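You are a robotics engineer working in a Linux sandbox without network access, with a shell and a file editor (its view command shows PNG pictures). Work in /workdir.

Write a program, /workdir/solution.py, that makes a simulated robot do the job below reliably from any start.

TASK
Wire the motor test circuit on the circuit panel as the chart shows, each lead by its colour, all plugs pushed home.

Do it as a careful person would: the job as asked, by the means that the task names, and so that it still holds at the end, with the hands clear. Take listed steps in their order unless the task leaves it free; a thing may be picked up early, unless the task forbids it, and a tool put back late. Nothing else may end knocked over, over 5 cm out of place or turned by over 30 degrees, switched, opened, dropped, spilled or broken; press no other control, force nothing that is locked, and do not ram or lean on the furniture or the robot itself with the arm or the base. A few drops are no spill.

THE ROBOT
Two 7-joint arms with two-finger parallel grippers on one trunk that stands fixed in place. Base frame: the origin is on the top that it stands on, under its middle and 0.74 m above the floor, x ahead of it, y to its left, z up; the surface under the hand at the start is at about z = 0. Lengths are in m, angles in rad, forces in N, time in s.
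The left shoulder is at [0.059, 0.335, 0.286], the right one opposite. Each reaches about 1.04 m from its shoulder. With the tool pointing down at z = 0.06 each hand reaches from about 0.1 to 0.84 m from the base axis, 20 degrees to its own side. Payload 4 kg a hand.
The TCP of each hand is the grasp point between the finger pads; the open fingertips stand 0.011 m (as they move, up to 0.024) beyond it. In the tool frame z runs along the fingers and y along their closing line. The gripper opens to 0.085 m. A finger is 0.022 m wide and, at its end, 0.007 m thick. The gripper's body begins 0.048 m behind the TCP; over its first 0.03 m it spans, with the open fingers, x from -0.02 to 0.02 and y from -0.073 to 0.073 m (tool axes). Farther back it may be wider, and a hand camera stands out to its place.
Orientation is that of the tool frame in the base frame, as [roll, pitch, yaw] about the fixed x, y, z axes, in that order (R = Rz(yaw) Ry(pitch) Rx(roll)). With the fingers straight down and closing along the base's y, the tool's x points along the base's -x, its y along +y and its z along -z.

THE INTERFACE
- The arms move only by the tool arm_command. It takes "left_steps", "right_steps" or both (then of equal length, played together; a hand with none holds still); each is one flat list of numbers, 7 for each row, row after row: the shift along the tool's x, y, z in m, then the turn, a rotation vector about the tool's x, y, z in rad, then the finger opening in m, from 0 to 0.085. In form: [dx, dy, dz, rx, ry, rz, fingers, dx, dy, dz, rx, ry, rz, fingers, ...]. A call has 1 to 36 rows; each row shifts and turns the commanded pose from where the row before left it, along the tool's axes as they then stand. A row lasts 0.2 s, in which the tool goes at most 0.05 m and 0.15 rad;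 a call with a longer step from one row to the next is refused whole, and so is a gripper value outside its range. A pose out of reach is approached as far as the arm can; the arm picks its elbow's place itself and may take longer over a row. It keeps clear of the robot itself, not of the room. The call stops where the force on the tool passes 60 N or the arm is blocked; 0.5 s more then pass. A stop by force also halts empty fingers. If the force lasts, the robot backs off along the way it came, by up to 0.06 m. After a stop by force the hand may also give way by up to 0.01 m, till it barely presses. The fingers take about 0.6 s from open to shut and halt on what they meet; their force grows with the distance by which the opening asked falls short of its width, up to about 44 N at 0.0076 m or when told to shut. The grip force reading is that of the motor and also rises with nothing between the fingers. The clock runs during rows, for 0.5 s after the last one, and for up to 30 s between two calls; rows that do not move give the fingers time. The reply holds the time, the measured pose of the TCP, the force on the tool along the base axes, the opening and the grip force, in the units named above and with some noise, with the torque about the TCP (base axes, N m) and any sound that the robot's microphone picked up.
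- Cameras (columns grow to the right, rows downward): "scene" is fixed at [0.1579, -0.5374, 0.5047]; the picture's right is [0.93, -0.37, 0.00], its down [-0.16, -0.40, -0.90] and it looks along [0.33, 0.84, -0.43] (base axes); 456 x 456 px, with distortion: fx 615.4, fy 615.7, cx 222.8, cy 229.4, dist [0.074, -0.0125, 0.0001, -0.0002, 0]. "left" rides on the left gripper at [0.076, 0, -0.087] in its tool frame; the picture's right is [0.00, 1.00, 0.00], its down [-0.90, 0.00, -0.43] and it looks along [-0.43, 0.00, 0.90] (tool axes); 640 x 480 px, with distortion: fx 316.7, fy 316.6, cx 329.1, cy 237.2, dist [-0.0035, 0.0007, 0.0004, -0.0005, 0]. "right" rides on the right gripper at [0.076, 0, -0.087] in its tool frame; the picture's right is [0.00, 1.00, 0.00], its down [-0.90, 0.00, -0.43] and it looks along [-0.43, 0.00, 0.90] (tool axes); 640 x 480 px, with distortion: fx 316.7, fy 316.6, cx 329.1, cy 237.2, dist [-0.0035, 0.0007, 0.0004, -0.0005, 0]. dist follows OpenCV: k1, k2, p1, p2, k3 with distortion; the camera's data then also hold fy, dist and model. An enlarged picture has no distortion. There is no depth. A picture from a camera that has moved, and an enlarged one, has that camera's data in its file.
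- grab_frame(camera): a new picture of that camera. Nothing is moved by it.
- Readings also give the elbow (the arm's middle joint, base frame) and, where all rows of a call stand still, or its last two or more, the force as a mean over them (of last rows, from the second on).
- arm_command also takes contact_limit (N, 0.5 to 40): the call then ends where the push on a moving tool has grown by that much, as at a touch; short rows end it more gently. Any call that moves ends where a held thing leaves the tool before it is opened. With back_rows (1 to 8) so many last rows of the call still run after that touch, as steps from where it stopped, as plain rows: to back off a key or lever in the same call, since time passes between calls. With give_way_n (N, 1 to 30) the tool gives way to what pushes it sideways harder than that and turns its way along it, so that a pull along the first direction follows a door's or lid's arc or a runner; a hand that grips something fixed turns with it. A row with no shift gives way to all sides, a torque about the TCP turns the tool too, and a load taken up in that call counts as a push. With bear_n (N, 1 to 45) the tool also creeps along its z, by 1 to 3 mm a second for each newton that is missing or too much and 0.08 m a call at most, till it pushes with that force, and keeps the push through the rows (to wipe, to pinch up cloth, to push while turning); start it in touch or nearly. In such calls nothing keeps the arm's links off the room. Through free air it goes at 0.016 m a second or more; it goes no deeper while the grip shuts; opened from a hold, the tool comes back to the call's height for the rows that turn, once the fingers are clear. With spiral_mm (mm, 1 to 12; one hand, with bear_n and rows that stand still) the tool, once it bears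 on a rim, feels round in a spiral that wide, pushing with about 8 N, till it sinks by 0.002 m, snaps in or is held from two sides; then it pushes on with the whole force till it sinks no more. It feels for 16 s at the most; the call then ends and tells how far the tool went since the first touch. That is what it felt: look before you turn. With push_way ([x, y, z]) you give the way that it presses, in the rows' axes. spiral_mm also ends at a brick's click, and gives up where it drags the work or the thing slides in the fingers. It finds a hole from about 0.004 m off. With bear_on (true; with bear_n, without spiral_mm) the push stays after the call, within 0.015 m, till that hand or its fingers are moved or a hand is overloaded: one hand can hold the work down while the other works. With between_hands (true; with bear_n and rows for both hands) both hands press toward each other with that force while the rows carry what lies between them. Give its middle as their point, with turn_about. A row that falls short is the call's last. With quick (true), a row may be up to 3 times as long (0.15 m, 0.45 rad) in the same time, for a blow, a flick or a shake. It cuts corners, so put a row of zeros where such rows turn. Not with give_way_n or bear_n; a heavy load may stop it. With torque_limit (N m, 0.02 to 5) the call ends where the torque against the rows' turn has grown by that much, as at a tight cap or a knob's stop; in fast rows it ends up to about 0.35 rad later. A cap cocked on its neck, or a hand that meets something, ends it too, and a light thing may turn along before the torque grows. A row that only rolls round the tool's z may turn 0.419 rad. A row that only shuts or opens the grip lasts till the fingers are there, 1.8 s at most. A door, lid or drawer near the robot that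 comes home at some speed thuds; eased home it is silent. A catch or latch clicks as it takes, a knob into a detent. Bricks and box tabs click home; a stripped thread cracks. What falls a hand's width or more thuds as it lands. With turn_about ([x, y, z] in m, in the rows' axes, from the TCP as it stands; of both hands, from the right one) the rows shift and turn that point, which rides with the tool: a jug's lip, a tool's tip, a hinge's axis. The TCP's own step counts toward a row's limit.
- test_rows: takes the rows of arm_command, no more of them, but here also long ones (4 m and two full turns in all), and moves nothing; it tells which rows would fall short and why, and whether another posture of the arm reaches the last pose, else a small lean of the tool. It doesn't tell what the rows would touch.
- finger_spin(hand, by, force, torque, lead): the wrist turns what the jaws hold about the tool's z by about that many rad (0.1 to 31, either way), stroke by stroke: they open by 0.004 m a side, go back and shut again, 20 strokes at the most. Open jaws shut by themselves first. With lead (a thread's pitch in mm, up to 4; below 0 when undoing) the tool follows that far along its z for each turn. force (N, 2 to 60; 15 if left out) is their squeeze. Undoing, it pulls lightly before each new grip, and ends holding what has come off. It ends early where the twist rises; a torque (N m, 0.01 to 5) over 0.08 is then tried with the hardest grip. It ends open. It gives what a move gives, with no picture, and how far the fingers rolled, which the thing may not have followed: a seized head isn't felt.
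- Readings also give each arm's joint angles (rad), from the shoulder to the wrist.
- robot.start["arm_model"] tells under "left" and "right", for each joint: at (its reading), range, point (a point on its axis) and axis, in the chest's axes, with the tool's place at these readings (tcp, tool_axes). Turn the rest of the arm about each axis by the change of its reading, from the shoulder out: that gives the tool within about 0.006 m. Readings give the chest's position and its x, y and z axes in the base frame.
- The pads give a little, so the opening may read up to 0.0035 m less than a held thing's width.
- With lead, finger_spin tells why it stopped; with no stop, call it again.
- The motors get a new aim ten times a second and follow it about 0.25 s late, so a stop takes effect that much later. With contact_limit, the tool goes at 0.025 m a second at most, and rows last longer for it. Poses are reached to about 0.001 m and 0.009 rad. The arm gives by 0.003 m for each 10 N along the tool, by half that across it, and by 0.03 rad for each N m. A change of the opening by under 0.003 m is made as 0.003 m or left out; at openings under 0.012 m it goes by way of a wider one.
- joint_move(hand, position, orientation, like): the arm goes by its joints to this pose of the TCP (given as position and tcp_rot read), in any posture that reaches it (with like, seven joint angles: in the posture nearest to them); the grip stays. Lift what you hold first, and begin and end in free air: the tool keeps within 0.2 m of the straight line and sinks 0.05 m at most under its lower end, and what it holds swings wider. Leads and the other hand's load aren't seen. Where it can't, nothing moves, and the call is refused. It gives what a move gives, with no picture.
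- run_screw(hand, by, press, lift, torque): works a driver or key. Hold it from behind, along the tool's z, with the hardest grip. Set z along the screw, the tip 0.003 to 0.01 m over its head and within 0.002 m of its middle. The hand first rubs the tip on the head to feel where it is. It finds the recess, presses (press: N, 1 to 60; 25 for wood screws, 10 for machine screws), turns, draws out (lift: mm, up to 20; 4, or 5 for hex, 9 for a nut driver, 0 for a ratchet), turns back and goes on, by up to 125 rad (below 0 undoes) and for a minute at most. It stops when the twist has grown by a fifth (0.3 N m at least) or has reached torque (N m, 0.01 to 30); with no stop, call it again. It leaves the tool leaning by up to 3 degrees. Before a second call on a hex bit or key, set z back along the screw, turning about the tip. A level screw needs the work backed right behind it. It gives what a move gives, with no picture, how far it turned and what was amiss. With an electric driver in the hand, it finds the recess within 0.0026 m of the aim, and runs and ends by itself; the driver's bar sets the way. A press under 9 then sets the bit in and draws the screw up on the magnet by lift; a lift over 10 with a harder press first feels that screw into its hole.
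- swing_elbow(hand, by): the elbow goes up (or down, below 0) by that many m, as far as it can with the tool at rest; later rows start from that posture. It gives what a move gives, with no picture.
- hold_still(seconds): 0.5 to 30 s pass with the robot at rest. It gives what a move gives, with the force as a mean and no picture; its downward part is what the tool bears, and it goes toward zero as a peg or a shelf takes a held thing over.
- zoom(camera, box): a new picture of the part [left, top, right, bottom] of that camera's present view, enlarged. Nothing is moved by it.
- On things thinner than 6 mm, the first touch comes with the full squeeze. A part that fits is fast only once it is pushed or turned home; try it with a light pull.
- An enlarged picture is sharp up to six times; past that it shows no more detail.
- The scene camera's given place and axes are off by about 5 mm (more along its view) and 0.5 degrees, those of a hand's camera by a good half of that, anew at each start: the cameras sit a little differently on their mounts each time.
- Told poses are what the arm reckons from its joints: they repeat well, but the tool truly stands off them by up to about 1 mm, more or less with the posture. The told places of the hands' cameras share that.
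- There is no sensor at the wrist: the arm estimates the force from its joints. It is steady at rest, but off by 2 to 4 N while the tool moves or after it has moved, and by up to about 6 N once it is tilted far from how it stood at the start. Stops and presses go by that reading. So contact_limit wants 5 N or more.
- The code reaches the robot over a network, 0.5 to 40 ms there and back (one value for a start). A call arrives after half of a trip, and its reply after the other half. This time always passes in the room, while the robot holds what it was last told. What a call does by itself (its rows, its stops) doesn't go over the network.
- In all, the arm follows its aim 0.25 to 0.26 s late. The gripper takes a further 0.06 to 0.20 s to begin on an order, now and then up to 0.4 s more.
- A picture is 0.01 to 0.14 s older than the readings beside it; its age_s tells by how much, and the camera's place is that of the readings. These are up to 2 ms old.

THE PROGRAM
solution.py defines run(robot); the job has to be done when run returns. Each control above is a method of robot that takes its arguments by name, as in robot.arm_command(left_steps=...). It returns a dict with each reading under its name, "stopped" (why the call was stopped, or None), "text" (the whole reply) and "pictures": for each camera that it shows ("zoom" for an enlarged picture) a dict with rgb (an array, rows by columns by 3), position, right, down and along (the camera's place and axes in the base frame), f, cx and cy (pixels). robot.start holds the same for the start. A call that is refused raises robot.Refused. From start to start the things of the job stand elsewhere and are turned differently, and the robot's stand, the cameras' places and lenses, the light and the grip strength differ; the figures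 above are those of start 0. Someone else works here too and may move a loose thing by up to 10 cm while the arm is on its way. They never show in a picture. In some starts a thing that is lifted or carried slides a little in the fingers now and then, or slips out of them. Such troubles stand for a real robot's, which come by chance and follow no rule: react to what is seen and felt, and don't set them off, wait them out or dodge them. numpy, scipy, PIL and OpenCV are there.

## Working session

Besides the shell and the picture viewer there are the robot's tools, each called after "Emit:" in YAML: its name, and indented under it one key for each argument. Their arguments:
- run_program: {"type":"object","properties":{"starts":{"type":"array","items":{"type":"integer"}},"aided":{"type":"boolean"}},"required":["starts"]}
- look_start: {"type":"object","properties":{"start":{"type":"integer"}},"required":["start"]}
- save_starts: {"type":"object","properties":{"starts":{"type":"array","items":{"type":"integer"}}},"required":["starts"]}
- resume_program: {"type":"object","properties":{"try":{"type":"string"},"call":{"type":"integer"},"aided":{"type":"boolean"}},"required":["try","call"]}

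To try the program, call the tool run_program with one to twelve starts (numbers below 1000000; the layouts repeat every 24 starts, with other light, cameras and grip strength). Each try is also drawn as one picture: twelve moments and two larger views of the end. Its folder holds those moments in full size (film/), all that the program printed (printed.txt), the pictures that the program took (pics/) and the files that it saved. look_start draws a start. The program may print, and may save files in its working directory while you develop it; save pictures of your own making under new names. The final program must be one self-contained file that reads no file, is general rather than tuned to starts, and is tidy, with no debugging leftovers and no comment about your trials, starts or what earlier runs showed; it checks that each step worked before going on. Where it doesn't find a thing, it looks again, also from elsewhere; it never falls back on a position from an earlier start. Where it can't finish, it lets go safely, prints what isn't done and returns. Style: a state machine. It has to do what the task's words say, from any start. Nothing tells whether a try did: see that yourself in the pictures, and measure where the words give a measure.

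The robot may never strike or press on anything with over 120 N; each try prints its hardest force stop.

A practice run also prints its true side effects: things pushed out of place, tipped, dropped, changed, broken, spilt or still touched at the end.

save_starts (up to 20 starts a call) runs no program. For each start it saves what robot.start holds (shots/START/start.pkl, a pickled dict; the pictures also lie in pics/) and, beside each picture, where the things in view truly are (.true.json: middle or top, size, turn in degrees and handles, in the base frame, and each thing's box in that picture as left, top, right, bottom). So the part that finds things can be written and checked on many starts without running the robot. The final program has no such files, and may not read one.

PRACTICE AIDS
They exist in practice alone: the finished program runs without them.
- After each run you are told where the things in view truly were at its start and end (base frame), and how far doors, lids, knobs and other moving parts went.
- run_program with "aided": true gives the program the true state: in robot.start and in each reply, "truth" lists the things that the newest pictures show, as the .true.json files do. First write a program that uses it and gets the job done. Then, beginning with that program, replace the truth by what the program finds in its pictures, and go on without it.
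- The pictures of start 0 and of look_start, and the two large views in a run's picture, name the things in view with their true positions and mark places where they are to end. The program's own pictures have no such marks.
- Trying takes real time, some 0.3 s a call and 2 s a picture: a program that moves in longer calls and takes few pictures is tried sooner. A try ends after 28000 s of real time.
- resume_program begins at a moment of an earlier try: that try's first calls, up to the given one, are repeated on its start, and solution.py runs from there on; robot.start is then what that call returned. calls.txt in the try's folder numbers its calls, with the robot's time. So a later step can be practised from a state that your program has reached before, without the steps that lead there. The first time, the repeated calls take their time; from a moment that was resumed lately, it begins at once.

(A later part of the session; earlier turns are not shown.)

Emit:
run_program:
  starts: [324,325,326,327,328,329,330,331,332,333,334,335]

```text
start 324: the program ran to its end; ended at 1174 s after 654 calls; force stops 0; side effects: none; picture: runs/048_start324/film.png
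truly, at the start (base frame, m): red patch lead middle [0.402, 0.628, 0.002]; red plug middle [0.299, 0.589, 0.006], turned -60.0 degrees; red plug middle [0.315, 0.559, 0.006], turned -60.0 degrees; yellow patch lead middle [0.374, 0.531, 0.002]; yellow plug middle [0.265, 0.513, 0.006], turned -72.0 degrees; yellow plug middle [0.275, 0.481, 0.006], turned -72.0 degrees; blue patch lead middle [0.391, 0.34, 0.002]; blue plug middle [0.29, 0.384, 0.006], turned -105.0 degrees; blue plug middle [0.281, 0.351, 0.006], turned -105.0 degrees; green patch lead middle [0.599, 0.312, 0.002]; green plug middle [0.49, 0.334, 0.006], turned -93.0 degrees; green plug middle [0.489, 0.3, 0.006], turned -93.0 degrees; circuit panel middle [0.292, 0.161, 0.028], turned -71.0 degrees; wiring chart middle [0.598, 0.003, 0.133], turned -91.0 degrees
truly, at the end (base frame, m): red patch lead middle [0.447, 0.3, 0.125]; red plug middle [0.382, 0.258, 0.05], turned -120.0 degrees; red plug middle [0.434, 0.366, 0.05], turned -51.0 degrees; yellow patch lead middle [0.312, 0.286, 0.07]; yellow plug middle [0.314, 0.329, 0.05], turned 175.0 degrees; yellow plug middle [0.397, 0.289, 0.05], turned -151.0 degrees; blue patch lead middle [0.349, 0.28, 0.067]; blue plug middle [0.277, 0.251, 0.05], turned 166.0 degrees; blue plug middle [0.299, 0.298, 0.05], turned 27.0 degrees; green patch lead middle [0.351, 0.291, 0.079]; green plug middle [0.419, 0.336, 0.05], turned 172.0 degrees; green plug middle [0.262, 0.22, 0.05], turned -90.0 degrees; circuit panel middle [0.362, 0.287, 0.028], turned -116.0 degrees; teal t-shirt middle [0.332, -0.457, 0.044], its own corners (two of the hem, then the upper outer ends) [[0.324, -0.363, 0.004], [0.352, -0.468, 0.002], [0.204, -0.376, 0.012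], [0.392, -0.388, 0.001]], the middle of its top edge [0.3, -0.568, 0.004], 12% lying open; wiring chart middle [0.598, 0.003, 0.133], turned -91.0 degrees
chart: red BATTERY + to SWITCH 2; yellow SWITCH 1 to METER +; green BATTERY - to MOTOR -; blue METER - to MOTOR +
blue plug is in METER -
blue plug is in MOTOR +
yellow plug is in SWITCH 1
yellow plug is in METER +
approach: the yellow plug is not where it was seen
approach: the yellow plug is not where it was seen
yellow plug is in METER +
red plug is in BATTERY +
red plug is in SWITCH 2
insert: the green plug did not go into BATTERY -
insert: the green plug did not go into BATTERY -
green plug is in BATTERY -
approach: the green plug is not where it was seen
green plug is in MOTOR -
done: all plugs are home

start 325: the program ran to its end; ended at 823 s after 475 calls; force stops 0; side effects: none; picture: runs/048_start325/film.png
truly, at the start (base frame, m): red patch lead middle [0.443, 0.606, 0.002]; red plug middle [0.344, 0.656, 0.006], turned -108.0 degrees; red plug middle [0.333, 0.624, 0.006], turned -108.0 degrees; yellow patch lead middle [0.364, 0.496, 0.002]; blue patch lead middle [0.551, 0.508, 0.002]; blue plug middle [0.442, 0.49, 0.006], turned -72.0 degrees; blue plug middle [0.453, 0.458, 0.006], turned -72.0 degrees; green patch lead middle [0.443, 0.428, 0.002]; green plug middle [0.335, 0.455, 0.006], turned -93.0 degrees; green plug middle [0.333, 0.422, 0.006], turned -93.0 degrees; wiring chart middle [0.55, 0.11, 0.133], turned -93.0 degrees; circuit panel middle [0.277, 0.194, 0.028], turned -70.0 degrees
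truly, at the end (base frame, m): red patch lead middle [0.317, 0.233, 0.077]; red plug middle [0.312, 0.188, 0.05], turned -100.0 degrees; red plug middle [0.271, 0.301, 0.05], turned -61.0 degrees; yellow patch lead middle [0.271, 0.216, 0.077]; yellow plug middle [0.214, 0.189, 0.05], turned 170.0 degrees; yellow plug middle [0.3, 0.22, 0.05], turned 31.0 degrees; blue patch lead middle [0.21, 0.096, 0.054]; blue plug middle [0.225, 0.157, 0.05], turned 62.0 degrees; blue plug middle [0.243, 0.108, 0.05], turned -66.0 degrees; green patch lead middle [0.288, 0.148, 0.074]; green plug middle [0.254, 0.076, 0.05], turned 45.0 degrees; green plug middle [0.282, 0.269, 0.05], turned -31.0 degrees; circuit panel middle [0.277, 0.194, 0.028], turned -70.0 degrees; wiring chart middle [0.55, 0.11, 0.133], turned -93.0 degrees
chart: red BATTERY + to SWITCH 2; yellow SWITCH 1 to METER +; green BATTERY - to MOTOR -; blue METER - to MOTOR +
yellow plug is in SWITCH 1
yellow plug is in METER +
blue plug is in METER -
lay_down: the hand met something on its way down
approach: no grip was found for the plug
blue plug is in MOTOR +
red plug is in BATTERY +
red plug is in SWITCH 2
green plug is in BATTERY -
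green plug is in MOTOR -
done: all plugs are home

start 326: the program ran to its end; ended at 770 s after 471 calls; force stops 0; side effects: none; picture: runs/048_start326/film.png
truly, at the start (base frame, m): red patch lead middle [0.37, 0.43, 0.002]; red plug middle [0.265, 0.464, 0.006], turned -99.0 degrees; red plug middle [0.259, 0.43, 0.006], turned -99.0 degrees; yellow patch lead middle [0.468, 0.485, 0.002]; yellow plug middle [0.367, 0.528, 0.006], turned -104.0 degrees; yellow plug middle [0.358, 0.495, 0.006], turned -104.0 degrees; blue patch lead middle [0.581, 0.365, 0.002]; blue plug middle [0.498, 0.438, 0.006], turned -122.0 degrees; blue plug middle [0.48, 0.409, 0.006], turned -122.0 degrees; green patch lead middle [0.45, 0.39, 0.006]; green plug middle [0.341, 0.4, 0.006], turned -86.0 degrees; green plug middle [0.343, 0.366, 0.006], turned -86.0 degrees; circuit panel middle [0.32, 0.164, 0.028], turned -108.0 degrees; wiring chart middle [0.603, 0.069, 0.133], turned -90.0 degrees
truly, at the end (base frame, m): red patch lead middle [0.409, 0.187, 0.086]; red plug middle [0.344, 0.137, 0.05], turned 110.0 degrees; red plug middle [0.38, 0.252, 0.05], turned -105.0 degrees; yellow patch lead middle [0.268, 0.13, 0.075]; yellow plug middle [0.266, 0.197, 0.05], turned -94.0 degrees; yellow plug middle [0.354, 0.17, 0.05], turned -50.0 degrees; blue patch lead middle [0.291, 0.137, 0.072]; blue plug middle [0.256, 0.165, 0.05], turned 63.0 degrees; blue plug middle [0.24, 0.115, 0.05], turned -48.0 degrees; green patch lead middle [0.327, 0.147, 0.084]; green plug middle [0.37, 0.219, 0.05], turned 139.0 degrees; green plug middle [0.23, 0.083, 0.05], turned 172.0 degrees; circuit panel middle [0.319, 0.163, 0.028], turned -108.0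 degrees; wiring chart middle [0.603, 0.069, 0.133], turned -90.0 degrees
chart: red BATTERY + to SWITCH 2; yellow SWITCH 1 to METER +; green BATTERY - to MOTOR -; blue METER - to MOTOR +
red plug is in BATTERY +
red plug is in SWITCH 2
yellow plug is in SWITCH 1
yellow plug is in METER +
blue plug is in METER -
shove: the fingers did not shut on the blue plug alone
blue plug is in MOTOR +
green plug is in BATTERY -
green plug is in MOTOR -
done: all plugs are home

start 327: the program ran to its end; ended at 706 s after 396 calls; force stops 0; side effects: none; picture: runs/048_start327/film.png
truly, at the start (base frame, m): red patch lead middle [0.393, 0.597, 0.002]; red plug middle [0.285, 0.575, 0.006], turned -70.0 degrees; red plug middle [0.296, 0.543, 0.006], turned -70.0 degrees; yellow patch lead middle [0.362, 0.322, 0.002]; yellow plug middle [0.271, 0.385, 0.006], turned -116.0 degrees; yellow plug middle [0.256, 0.354, 0.006], turned -116.0 degrees; blue patch lead middle [0.579, 0.451, 0.002]; blue plug middle [0.469, 0.461, 0.006], turned -87.0 degrees; blue plug middle [0.471, 0.427, 0.006], turned -87.0 degrees; green patch lead middle [0.573, 0.359, 0.002]; green plug middle [0.462, 0.364, 0.006], turned -84.0 degrees; green plug middle [0.466, 0.33, 0.006], turned -84.0 degrees; wiring chart middle [0.591, 0.087, 0.133], turned -86.0 degrees; circuit panel middle [0.304, 0.165, 0.028], turned -96.0 degrees
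truly, at the end (base frame, m): red patch lead middle [0.309, 0.207, 0.077]; red plug middle [0.31, 0.17, 0.05], turned -85.0 degrees; red plug middle [0.295, 0.289, 0.05], turned -66.0 degrees; yellow patch lead middle [0.283, 0.163, 0.063]; yellow plug middle [0.214, 0.193, 0.05], turned 15.0 degrees; yellow plug middle [0.305, 0.204, 0.05], turned -44.0 degrees; blue patch lead middle [0.164, 0.141, 0.078]; blue plug middle [0.225, 0.107, 0.05], turned -60.0 degrees; blue plug middle [0.219, 0.159, 0.05], turned 55.0 degrees; green patch lead middle [0.252, 0.191, 0.084]; green plug middle [0.229, 0.074, 0.05], turned -113.0 degrees; green plug middle [0.299, 0.256, 0.05], turned -66.0 degrees; circuit panel middle [0.277, 0.183, 0.028], turned -83.0 degrees; wiring chart middle [0.591, 0.087, 0.133], turned -86.0 degrees
chart: red BATTERY + to SWITCH 2; yellow SWITCH 1 to METER +; green BATTERY - to MOTOR -; blue METER - to MOTOR +
yellow plug is in SWITCH 1
yellow plug is in METER +
blue plug is in METER -
blue plug is in MOTOR +
red plug is in BATTERY +
red plug is in SWITCH 2
green plug is in BATTERY -
green plug is in MOTOR -
done: all plugs are home

start 328: the program ran to its end; ended at 1247 s after 697 calls; force stops 0; side effects: none; picture: runs/048_start328/film.png
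truly, at the start (base frame, m): red patch lead middle [0.385, 0.592, 0.002]; red plug middle [0.291, 0.649, 0.006], turned -112.0 degrees; red plug middle [0.278, 0.617, 0.006], turned -112.0 degrees; yellow patch lead middle [0.334, 0.529, 0.002]; yellow plug middle [0.223, 0.521, 0.006], turned -77.0 degrees; yellow plug middle [0.231, 0.488, 0.006], turned -77.0 degrees; blue patch lead middle [0.334, 0.43, 0.002]; blue plug middle [0.227, 0.407, 0.006], turned -68.0 degrees; blue plug middle [0.239, 0.375, 0.006], turned -70.0 degrees; green patch lead middle [0.402, 0.41, 0.004]; green plug middle [0.297, 0.459, 0.006], turned -110.0 degrees; green plug middle [0.294, 0.414, 0.006], turned -106.0 degrees; wiring chart middle [0.545, 0.125, 0.133], turned -94.0 degrees; circuit panel middle [0.253, 0.178, 0.028], turned -76.0 degrees
truly, at the end (base frame, m): red patch lead middle [0.403, 0.287, 0.063]; red plug middle [0.383, 0.245, 0.05], turned -150.0 degrees; red plug middle [0.383, 0.365, 0.05], turned -87.0 degrees; yellow patch lead middle [0.36, 0.296, 0.105]; yellow plug middle [0.383, 0.279, 0.05], turned 41.0 degrees; yellow plug middle [0.291, 0.279, 0.05], turned -32.0 degrees; blue patch lead middle [0.305, 0.269, 0.072]; blue plug middle [0.291, 0.245, 0.05], turned 106.0 degrees; blue plug middle [0.291, 0.193, 0.05], turned -29.0 degrees; green patch lead middle [0.321, 0.222, 0.07]; green plug middle [0.383, 0.331, 0.05], turned -136.0 degrees; green plug middle [0.292, 0.159, 0.05], turned -179.0 degrees; circuit panel middle [0.352, 0.262, 0.028], turned -90.0 degrees; teal t-shirt middle [0.282, -0.407, 0.044], its own corners (two of the hem, then the upper outer ends) [[0.274, -0.313, 0.004], [0.302, -0.417, 0.002], [0.154, -0.326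, 0.012], [0.342, -0.338, 0.001]], the middle of its top edge [0.25, -0.518, 0.004], 12% lying open; wiring chart middle [0.548, 0.125, 0.133], turned -94.0 degrees
chart: red BATTERY + to SWITCH 2; yellow SWITCH 1 to METER +; green BATTERY - to MOTOR -; blue METER - to MOTOR +
blue plug is in METER -
blue plug is in MOTOR +
yellow plug is in SWITCH 1
yellow plug is in METER +
red plug is in BATTERY +
red plug is in SWITCH 2
green plug is in BATTERY -
pick: the left hand did not arrive (stopped in row 10 (left hand): the force on the tool changed by as much as was asked; the commanded pose now lies on the row's line, as far along as the tool got)
pick: the left hand did not arrive (stopped in row 9 (left hand): the force on the tool changed by as much as was asked; the commanded pose now lies on the row's line, as far along as the tool got)
shove: the fingers did not shut on the green plug alone
shove: the fingers did not shut on the green plug alone
approach: no grip was found for the plug
green plug is in MOTOR -
yellow plug is in SWITCH 1
yellow plug is in METER +
done: all plugs are home

start 329: the program ran to its end; ended at 672 s after 387 calls; force stops 0; side effects: none; picture: runs/048_start329/film.png
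truly, at the start (base frame, m): red patch lead middle [0.282, 0.568, 0.002]; yellow patch lead middle [0.474, 0.594, 0.002]; yellow plug middle [0.364, 0.585, 0.006], turned -76.0 degrees; yellow plug middle [0.372, 0.552, 0.006], turned -76.0 degrees; blue patch lead middle [0.547, 0.373, 0.002]; blue plug middle [0.437, 0.385, 0.006], turned -87.0 degrees; blue plug middle [0.438, 0.351, 0.006], turned -87.0 degrees; green patch lead middle [0.395, 0.427, 0.002]; green plug middle [0.287, 0.452, 0.006], turned -94.0 degrees; green plug middle [0.284, 0.418, 0.006], turned -94.0 degrees; wiring chart middle [0.56, 0.093, 0.133], turned -90.0 degrees; circuit panel middle [0.267, 0.176, 0.028], turned -92.0 degrees
truly, at the end (base frame, m): red patch lead middle [0.288, 0.199, 0.071]; red plug middle [0.298, 0.158, 0.05], turned -113.0 degrees; red plug middle [0.301, 0.278, 0.05], turned -140.0 degrees; yellow patch lead middle [0.275, 0.242, 0.072]; yellow plug middle [0.207, 0.195, 0.05], turned 132.0 degrees; yellow plug middle [0.299, 0.192, 0.05], turned -53.0 degrees; blue patch lead middle [0.149, 0.144, 0.078]; blue plug middle [0.204, 0.109, 0.05], turned -83.0 degrees; blue plug middle [0.206, 0.161, 0.05], turned 41.0 degrees; green patch lead middle [0.283, 0.144, 0.111]; green plug middle [0.203, 0.075, 0.05], turned -91.0 degrees; green plug middle [0.3, 0.244, 0.05], turned -126.0 degrees; circuit panel middle [0.267, 0.176, 0.028], turned -92.0 degrees; teal t-shirt middle [0.282, -0.407, 0.044], its own corners (two of the hem, then the upper outer ends) [[0.274, -0.313, 0.004], [0.302, -0.417, 0.002], [0.154, -0.326, 0.012], [0.342, -0.338, 0.001]], the middle of its top edge [0.25, -0.518, 0.004], 12% lying open; calculator middle [0.57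, -0.33, 0.01], turned -82.0 degrees; wiring chart middle [0.56, 0.093, 0.133], turned -90.0 degrees
chart: red BATTERY + to SWITCH 2; yellow SWITCH 1 to METER +; green BATTERY - to MOTOR -; blue METER - to MOTOR +
blue plug is in METER -
blue plug is in MOTOR +
yellow plug is in SWITCH 1
yellow plug is in METER +
red plug is in BATTERY +
red plug is in SWITCH 2
green plug is in BATTERY -
green plug is in MOTOR -
done: all plugs are home

start 330: the program ran to its end; ended at 668 s after 401 calls; force stops 0; side effects: none; picture: runs/048_start330/film.png
truly, at the start (base frame, m): red patch lead middle [0.367, 0.497, 0.002]; red plug middle [0.294, 0.58, 0.006], turned -130.0 degrees; red plug middle [0.272, 0.553, 0.006], turned -130.0 degrees; yellow patch lead middle [0.459, 0.496, 0.002]; yellow plug middle [0.376, 0.568, 0.006], turned -122.0 degrees; yellow plug middle [0.358, 0.54, 0.006], turned -122.0 degrees; blue patch lead middle [0.351, 0.416, 0.003]; blue plug middle [0.257, 0.471, 0.006], turned -111.0 degrees; blue plug middle [0.245, 0.439, 0.006], turned -111.0 degrees; green patch lead middle [0.453, 0.378, 0.002]; green plug middle [0.345, 0.403, 0.006], turned -95.0 degrees; green plug middle [0.342, 0.369, 0.006], turned -95.0 degrees; wiring chart middle [0.604, 0.086, 0.133], turned -91.0 degrees; circuit panel middle [0.283, 0.167, 0.028], turned -106.0 degrees
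truly, at the end (base frame, m): red patch lead middle [0.38, 0.185, 0.098]; red plug middle [0.308, 0.142, 0.05], turned -172.0 degrees; red plug middle [0.342, 0.257, 0.05], turned -82.0 degrees; yellow patch lead middle [0.299, 0.244, 0.07]; yellow plug middle [0.229, 0.201, 0.05], turned -60.0 degrees; yellow plug middle [0.317, 0.175, 0.05], turned -59.0 degrees; blue patch lead middle [0.245, 0.105, 0.071]; blue plug middle [0.205, 0.118, 0.05], turned 74.0 degrees; blue plug middle [0.219, 0.168, 0.05], turned -60.0 degrees; green patch lead middle [0.282, 0.135, 0.099]; green plug middle [0.332, 0.225, 0.05], turned -144.0 degrees; green plug middle [0.195, 0.086, 0.05], turned 25.0 degrees; circuit panel middle [0.283, 0.167, 0.028], turned -106.0 degrees; teal t-shirt middle [0.332, -0.457, 0.044], its own corners (two of the hem, then the upper outer ends) [[0.324, -0.363, 0.004], [0.352, -0.468, 0.002], [0.204, -0.376, 0.012], [0.392, -0.388, 0.001]], the middle of its top edge [0.3, -0.568, 0.004], 12% lying open; wiring chart middle [0.604, 0.086, 0.133], turned -91.0 degrees
chart: red BATTERY + to SWITCH 2; yellow SWITCH 1 to METER +; green BATTERY - to MOTOR -; blue METER - to MOTOR +
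blue plug is in METER -
blue plug is in MOTOR +
red plug is in BATTERY +
red plug is in SWITCH 2
yellow plug is in SWITCH 1
yellow plug is in METER +
green plug is in BATTERY -
green plug is in MOTOR -
done: all plugs are home

start 331: the program ran to its end; ended at 723 s after 435 calls; force stops 0; side effects: none; picture: runs/048_start331/film.png
truly, at the start (base frame, m): red patch lead middle [0.441, 0.608, 0.002]; red plug middle [0.331, 0.612, 0.006], turned -84.0 degrees; red plug middle [0.335, 0.579, 0.006], turned -84.0 degrees; yellow patch lead middle [0.367, 0.501, 0.003]; yellow plug middle [0.261, 0.536, 0.005], turned -103.0 degrees; yellow plug middle [0.264, 0.523, 0.005], turned -108.0 degrees; blue patch lead middle [0.327, 0.453, 0.005]; blue plug middle [0.243, 0.402, 0.006], turned 111.0 degrees; blue plug middle [0.245, 0.373, 0.005], turned 138.0 degrees; green patch lead middle [0.469, 0.341, 0.002]; green plug middle [0.369, 0.387, 0.006], turned -108.0 degrees; green plug middle [0.358, 0.355, 0.006], turned -108.0 degrees; wiring chart middle [0.599, 0.098, 0.133], turned -89.0 degrees; circuit panel middle [0.326, 0.169, 0.028], turned -103.0 degrees
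truly, at the end (base frame, m): red patch lead middle [0.414, 0.198, 0.102]; red plug middle [0.353, 0.145, 0.05], turned 84.0 degrees; red plug middle [0.379, 0.262, 0.05], turned -76.0 degrees; yellow patch lead middle [0.355, 0.231, 0.078]; yellow plug middle [0.36, 0.178, 0.05], turned -58.0 degrees; yellow plug middle [0.27, 0.199, 0.05], turned -20.0 degrees; blue patch lead middle [0.291, 0.102, 0.071]; blue plug middle [0.251, 0.115, 0.05], turned 33.0 degrees; blue plug middle [0.263, 0.166, 0.05], turned 115.0 degrees; green patch lead middle [0.331, 0.137, 0.118]; green plug middle [0.244, 0.082, 0.05], turned -105.0 degrees; green plug middle [0.372, 0.229, 0.05], turned -146.0 degrees; circuit panel middle [0.326, 0.169, 0.028], turned -103.0 degrees; teal t-shirt middle [0.332, -0.457, 0.044], its own corners (two of the hem, then the upper outer ends) [[0.324, -0.363, 0.004], [0.352, -0.468, 0.002], [0.204, -0.376, 0.012], [0.392, -0.388, 0.001]], the middle of its top edge [0.3, -0.568, 0.004], 12% lying open; wiring chart middle [0.599, 0.098, 0.133], turned -89.0 degrees
chart: red BATTERY + to SWITCH 2; yellow SWITCH 1 to METER +; green BATTERY - to MOTOR -; blue METER - to MOTOR +
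blue plug is in METER -
blue plug is in MOTOR +
yellow plug is in SWITCH 1
yellow plug is in METER +
red plug is in BATTERY +
red plug is in SWITCH 2
green plug is in BATTERY -
green plug is in MOTOR -
done: all plugs are home

start 332: the program ran to its end; ended at 717 s after 421 calls; force stops 0; side effects: none; picture: runs/048_start332/film.png
truly, at the start (base frame, m): red patch lead middle [0.319, 0.422, 0.002]; yellow patch lead middle [0.505, 0.494, 0.002]; yellow plug middle [0.398, 0.52, 0.006], turned -95.0 degrees; yellow plug middle [0.395, 0.486, 0.006], turned -95.0 degrees; blue patch lead middle [0.413, 0.442, 0.003]; blue plug middle [0.307, 0.473, 0.006], turned -97.0 degrees; green patch lead middle [0.338, 0.341, 0.002]; green plug middle [0.233, 0.374, 0.006], turned -99.0 degrees; green plug middle [0.228, 0.34, 0.006], turned -99.0 degrees; wiring chart middle [0.551, 0.058, 0.133], turned -89.0 degrees; circuit panel middle [0.261, 0.147, 0.028], turned -91.0 degrees
truly, at the end (base frame, m): red patch lead middle [0.295, 0.204, 0.065]; red plug middle [0.293, 0.249, 0.05], turned -73.0 degrees; yellow patch lead middle [0.257, 0.222, 0.067]; yellow plug middle [0.2, 0.164, 0.05], turned -96.0 degrees; yellow plug middle [0.292, 0.163, 0.05], turned -35.0 degrees; blue patch lead middle [0.218, 0.113, 0.066]; blue plug middle [0.2, 0.13, 0.05], turned -2.0 degrees; blue plug middle [0.199, 0.078, 0.05], turned -51.0 degrees; green patch lead middle [0.277, 0.112, 0.109]; green plug middle [0.198, 0.044, 0.05], turned -106.0 degrees; green plug middle [0.293, 0.215, 0.05], turned -154.0 degrees; circuit panel middle [0.261, 0.146, 0.028], turned -91.0 degrees; calculator middle [0.57, -0.38, 0.01], turned -82.0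 degrees; teal t-shirt middle [0.282, -0.457, 0.044], its own corners (two of the hem, then the upper outer ends) [[0.274, -0.363, 0.004], [0.302, -0.467, 0.002], [0.154, -0.376, 0.012], [0.342, -0.388, 0.001]], the middle of its top edge [0.25, -0.568, 0.004], 12% lying open; pen pot middle [0.59, -0.54, 0.049], turned -110.0 degrees; wiring chart middle [0.551, 0.058, 0.133], turned -89.0 degrees
chart: red BATTERY + to SWITCH 2; yellow SWITCH 1 to METER +; green BATTERY - to MOTOR -; blue METER - to MOTOR +
red plug is in BATTERY +
red plug is in SWITCH 2
blue plug is in METER -
blue plug is in MOTOR +
yellow plug is in SWITCH 1
yellow plug is in METER +
green plug is in BATTERY -
green plug is in MOTOR -
done: all plugs are home

start 333: the program ran to its end; ended at 838 s after 468 calls; force stops 0; side effects: none; picture: runs/048_start333/film.png
truly, at the start (base frame, m): red patch lead middle [0.361, 0.598, 0.002]; red plug middle [0.25, 0.604, 0.006], turned -84.0 degrees; red plug middle [0.254, 0.57, 0.006], turned -84.0 degrees; yellow patch lead middle [0.522, 0.564, 0.002]; yellow plug middle [0.412, 0.554, 0.006], turned -76.0 degrees; yellow plug middle [0.421, 0.521, 0.006], turned -76.0 degrees; blue patch lead middle [0.318, 0.365, 0.002]; blue plug middle [0.216, 0.409, 0.006], turned -104.0 degrees; blue plug middle [0.208, 0.376, 0.006], turned -104.0 degrees; green patch lead middle [0.462, 0.411, 0.002]; green plug middle [0.353, 0.429, 0.006], turned -91.0 degrees; green plug middle [0.352, 0.395, 0.006], turned -91.0 degrees; wiring chart middle [0.541, 0.14, 0.133], turned -93.0 degrees; circuit panel middle [0.256, 0.156, 0.028], turned -99.0 degrees
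truly, at the end (base frame, m): red patch lead middle [0.279, 0.179, 0.064]; red plug middle [0.284, 0.134, 0.05], turned -68.0 degrees; red plug middle [0.303, 0.252, 0.05], turned -83.0 degrees; yellow patch lead middle [0.27, 0.209, 0.079]; yellow plug middle [0.198, 0.182, 0.05], turned 70.0 degrees; yellow plug middle [0.289, 0.167, 0.05], turned -81.0 degrees; blue patch lead middle [0.187, 0.142, 0.066]; blue plug middle [0.193, 0.148, 0.05], turned 45.0 degrees; blue plug middle [0.185, 0.097, 0.05], turned -49.0 degrees; green patch lead middle [0.261, 0.126, 0.123]; green plug middle [0.18, 0.063, 0.05], turned 168.0 degrees; green plug middle [0.297, 0.219, 0.05], turned -86.0 degrees; circuit panel middle [0.256, 0.156, 0.028], turned -99.0 degrees; teal t-shirt middle [0.282, -0.407, 0.044], its own corners (two of the hem, then the upper outer ends) [[0.274, -0.313, 0.004], [0.302, -0.417, 0.002], [0.154, -0.326, 0.012], [0.342, -0.338, 0.001]], the middle of its top edge [0.25, -0.518, 0.004], 12% lying open; wiring chart middle [0.541, 0.14, 0.133], turned -93.0 degrees
chart: red BATTERY + to SWITCH 2; yellow SWITCH 1 to METER +; green BATTERY - to MOTOR -; blue METER - to MOTOR +
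blue plug is in METER -
approach: no grip was found for the plug
blue plug is in MOTOR +
red plug is in BATTERY +
red plug is in SWITCH 2
yellow plug is in SWITCH 1
insert: the yellow plug did not go into METER +
yellow plug is in METER +
green plug is in BATTERY -
green plug is in MOTOR -
done: all plugs are home

start 334: the program ran to its end; ended at 708 s after 423 calls; force stops 0; side effects: none; picture: runs/048_start334/film.png
truly, at the start (base frame, m): red patch lead middle [0.402, 0.633, 0.002]; red plug middle [0.3, 0.657, 0.006], turned -107.0 degrees; red plug middle [0.29, 0.624, 0.006], turned -107.0 degrees; yellow patch lead middle [0.574, 0.606, 0.002]; yellow plug middle [0.464, 0.614, 0.006], turned -85.0 degrees; yellow plug middle [0.466, 0.58, 0.006], turned -85.0 degrees; blue patch lead middle [0.377, 0.466, 0.002]; blue plug middle [0.268, 0.449, 0.006], turned -72.0 degrees; blue plug middle [0.278, 0.416, 0.006], turned -72.0 degrees; green patch lead middle [0.483, 0.544, 0.002]; green plug middle [0.375, 0.514, 0.006], turned -57.0 degrees; green plug middle [0.394, 0.484, 0.006], turned -55.0 degrees; wiring chart middle [0.61, 0.119, 0.133], turned -90.0 degrees; circuit panel middle [0.312, 0.204, 0.028], turned -102.0 degrees
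truly, at the end (base frame, m): red patch lead middle [0.406, 0.225, 0.1]; red plug middle [0.339, 0.181, 0.05], turned -166.0 degrees; red plug middle [0.363, 0.298, 0.05], turned -94.0 degrees; yellow patch lead middle [0.323, 0.286, 0.085]; yellow plug middle [0.256, 0.233, 0.05], turned -38.0 degrees; yellow plug middle [0.346, 0.214, 0.05], turned -55.0 degrees; blue patch lead middle [0.185, 0.187, 0.089]; blue plug middle [0.238, 0.149, 0.05], turned -44.0 degrees; blue plug middle [0.249, 0.199, 0.05], turned -42.0 degrees; green patch lead middle [0.315, 0.18, 0.074]; green plug middle [0.231, 0.115, 0.05], turned 173.0 degrees; green plug middle [0.356, 0.265, 0.05], turned -87.0 degrees; teal t-shirt middle [0.332, -0.357, 0.044], its own corners (two of the hem, then the upper outer ends) [[0.324, -0.263, 0.004], [0.352, -0.368, 0.002], [0.204, -0.276, 0.012], [0.392, -0.288, 0.001]], the middle of its top edge [0.3, -0.468, 0.004], 12% lying open; circuit panel middle [0.312, 0.204, 0.028], turned -102.0 degrees; wiring chart middle [0.61, 0.119, 0.133], turned -90.0 degrees; calculator middle [0.62, -0.28, 0.01], turned -82.0 degrees
chart: red BATTERY + to SWITCH 2; yellow SWITCH 1 to METER +; green BATTERY - to MOTOR -; blue METER - to MOTOR +
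blue plug is in METER -
blue plug is in MOTOR +
red plug is in BATTERY +
red plug is in SWITCH 2
yellow plug is in SWITCH 1
yellow plug is in METER +
green plug is in BATTERY -
green plug is in MOTOR -
done: all plugs are home

start 335: the program ran to its end; ended at 875 s after 485 calls; force stops 0; side effects: none; picture: runs/048_start335/film.png
truly, at the start (base frame, m): red patch lead middle [0.403, 0.389, 0.002]; red plug middle [0.3, 0.349, 0.006], turned -60.0 degrees; red plug middle [0.317, 0.32, 0.006], turned -60.0 degrees; yellow patch lead middle [0.436, 0.254, 0.002]; yellow plug middle [0.326, 0.263, 0.006], turned -86.0 degrees; yellow plug middle [0.328, 0.229, 0.006], turned -85.0 degrees; blue patch lead middle [0.33, 0.199, 0.002]; blue plug middle [0.219, 0.192, 0.006], turned -78.0 degrees; blue plug middle [0.227, 0.159, 0.006], turned -78.0 degrees; green patch lead middle [0.469, 0.096, 0.002]; green plug middle [0.361, 0.122, 0.006], turned -95.0 degrees; green plug middle [0.359, 0.088, 0.006], turned -95.0 degrees; wiring chart middle [0.547, -0.183, 0.133], turned -91.0 degrees; circuit panel middle [0.261, -0.098, 0.028], turned -88.0 degrees
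truly, at the end (base frame, m): red patch lead middle [0.275, -0.095, 0.071]; red plug middle [0.278, -0.125, 0.053], turned 25.0 degrees; red plug middle [0.258, -0.007, 0.05], turned -79.0 degrees; yellow patch lead middle [0.227, -0.122, 0.084]; yellow plug middle [0.181, -0.106, 0.052], turned 17.0 degrees; yellow plug middle [0.272, -0.092, 0.05], turned -99.0 degrees; blue patch lead middle [0.143, -0.175, 0.131]; blue plug middle [0.195, -0.191, 0.05], turned -27.0 degrees; blue plug middle [0.186, -0.14, 0.05], turned 50.0 degrees; green patch lead middle [0.199, -0.121, 0.107]; green plug middle [0.2, -0.225, 0.05], turned 2.0 degrees; green plug middle [0.264, -0.04, 0.05], turned 79.0 degrees; circuit panel middle [0.244, -0.113, 0.028], turned -81.0 degrees; wiring chart middle [0.547, -0.183, 0.133], turned -91.0 degrees
chart: red BATTERY + to SWITCH 2; yellow SWITCH 1 to METER +; green BATTERY - to MOTOR -; blue METER - to MOTOR +
blue plug is in METER -
blue plug is in MOTOR +
yellow plug is in SWITCH 1
yellow plug is in METER +
red plug is in BATTERY +
red plug is in SWITCH 2
green plug is in BATTERY -
green plug is in MOTOR -
done: all plugs are home
```

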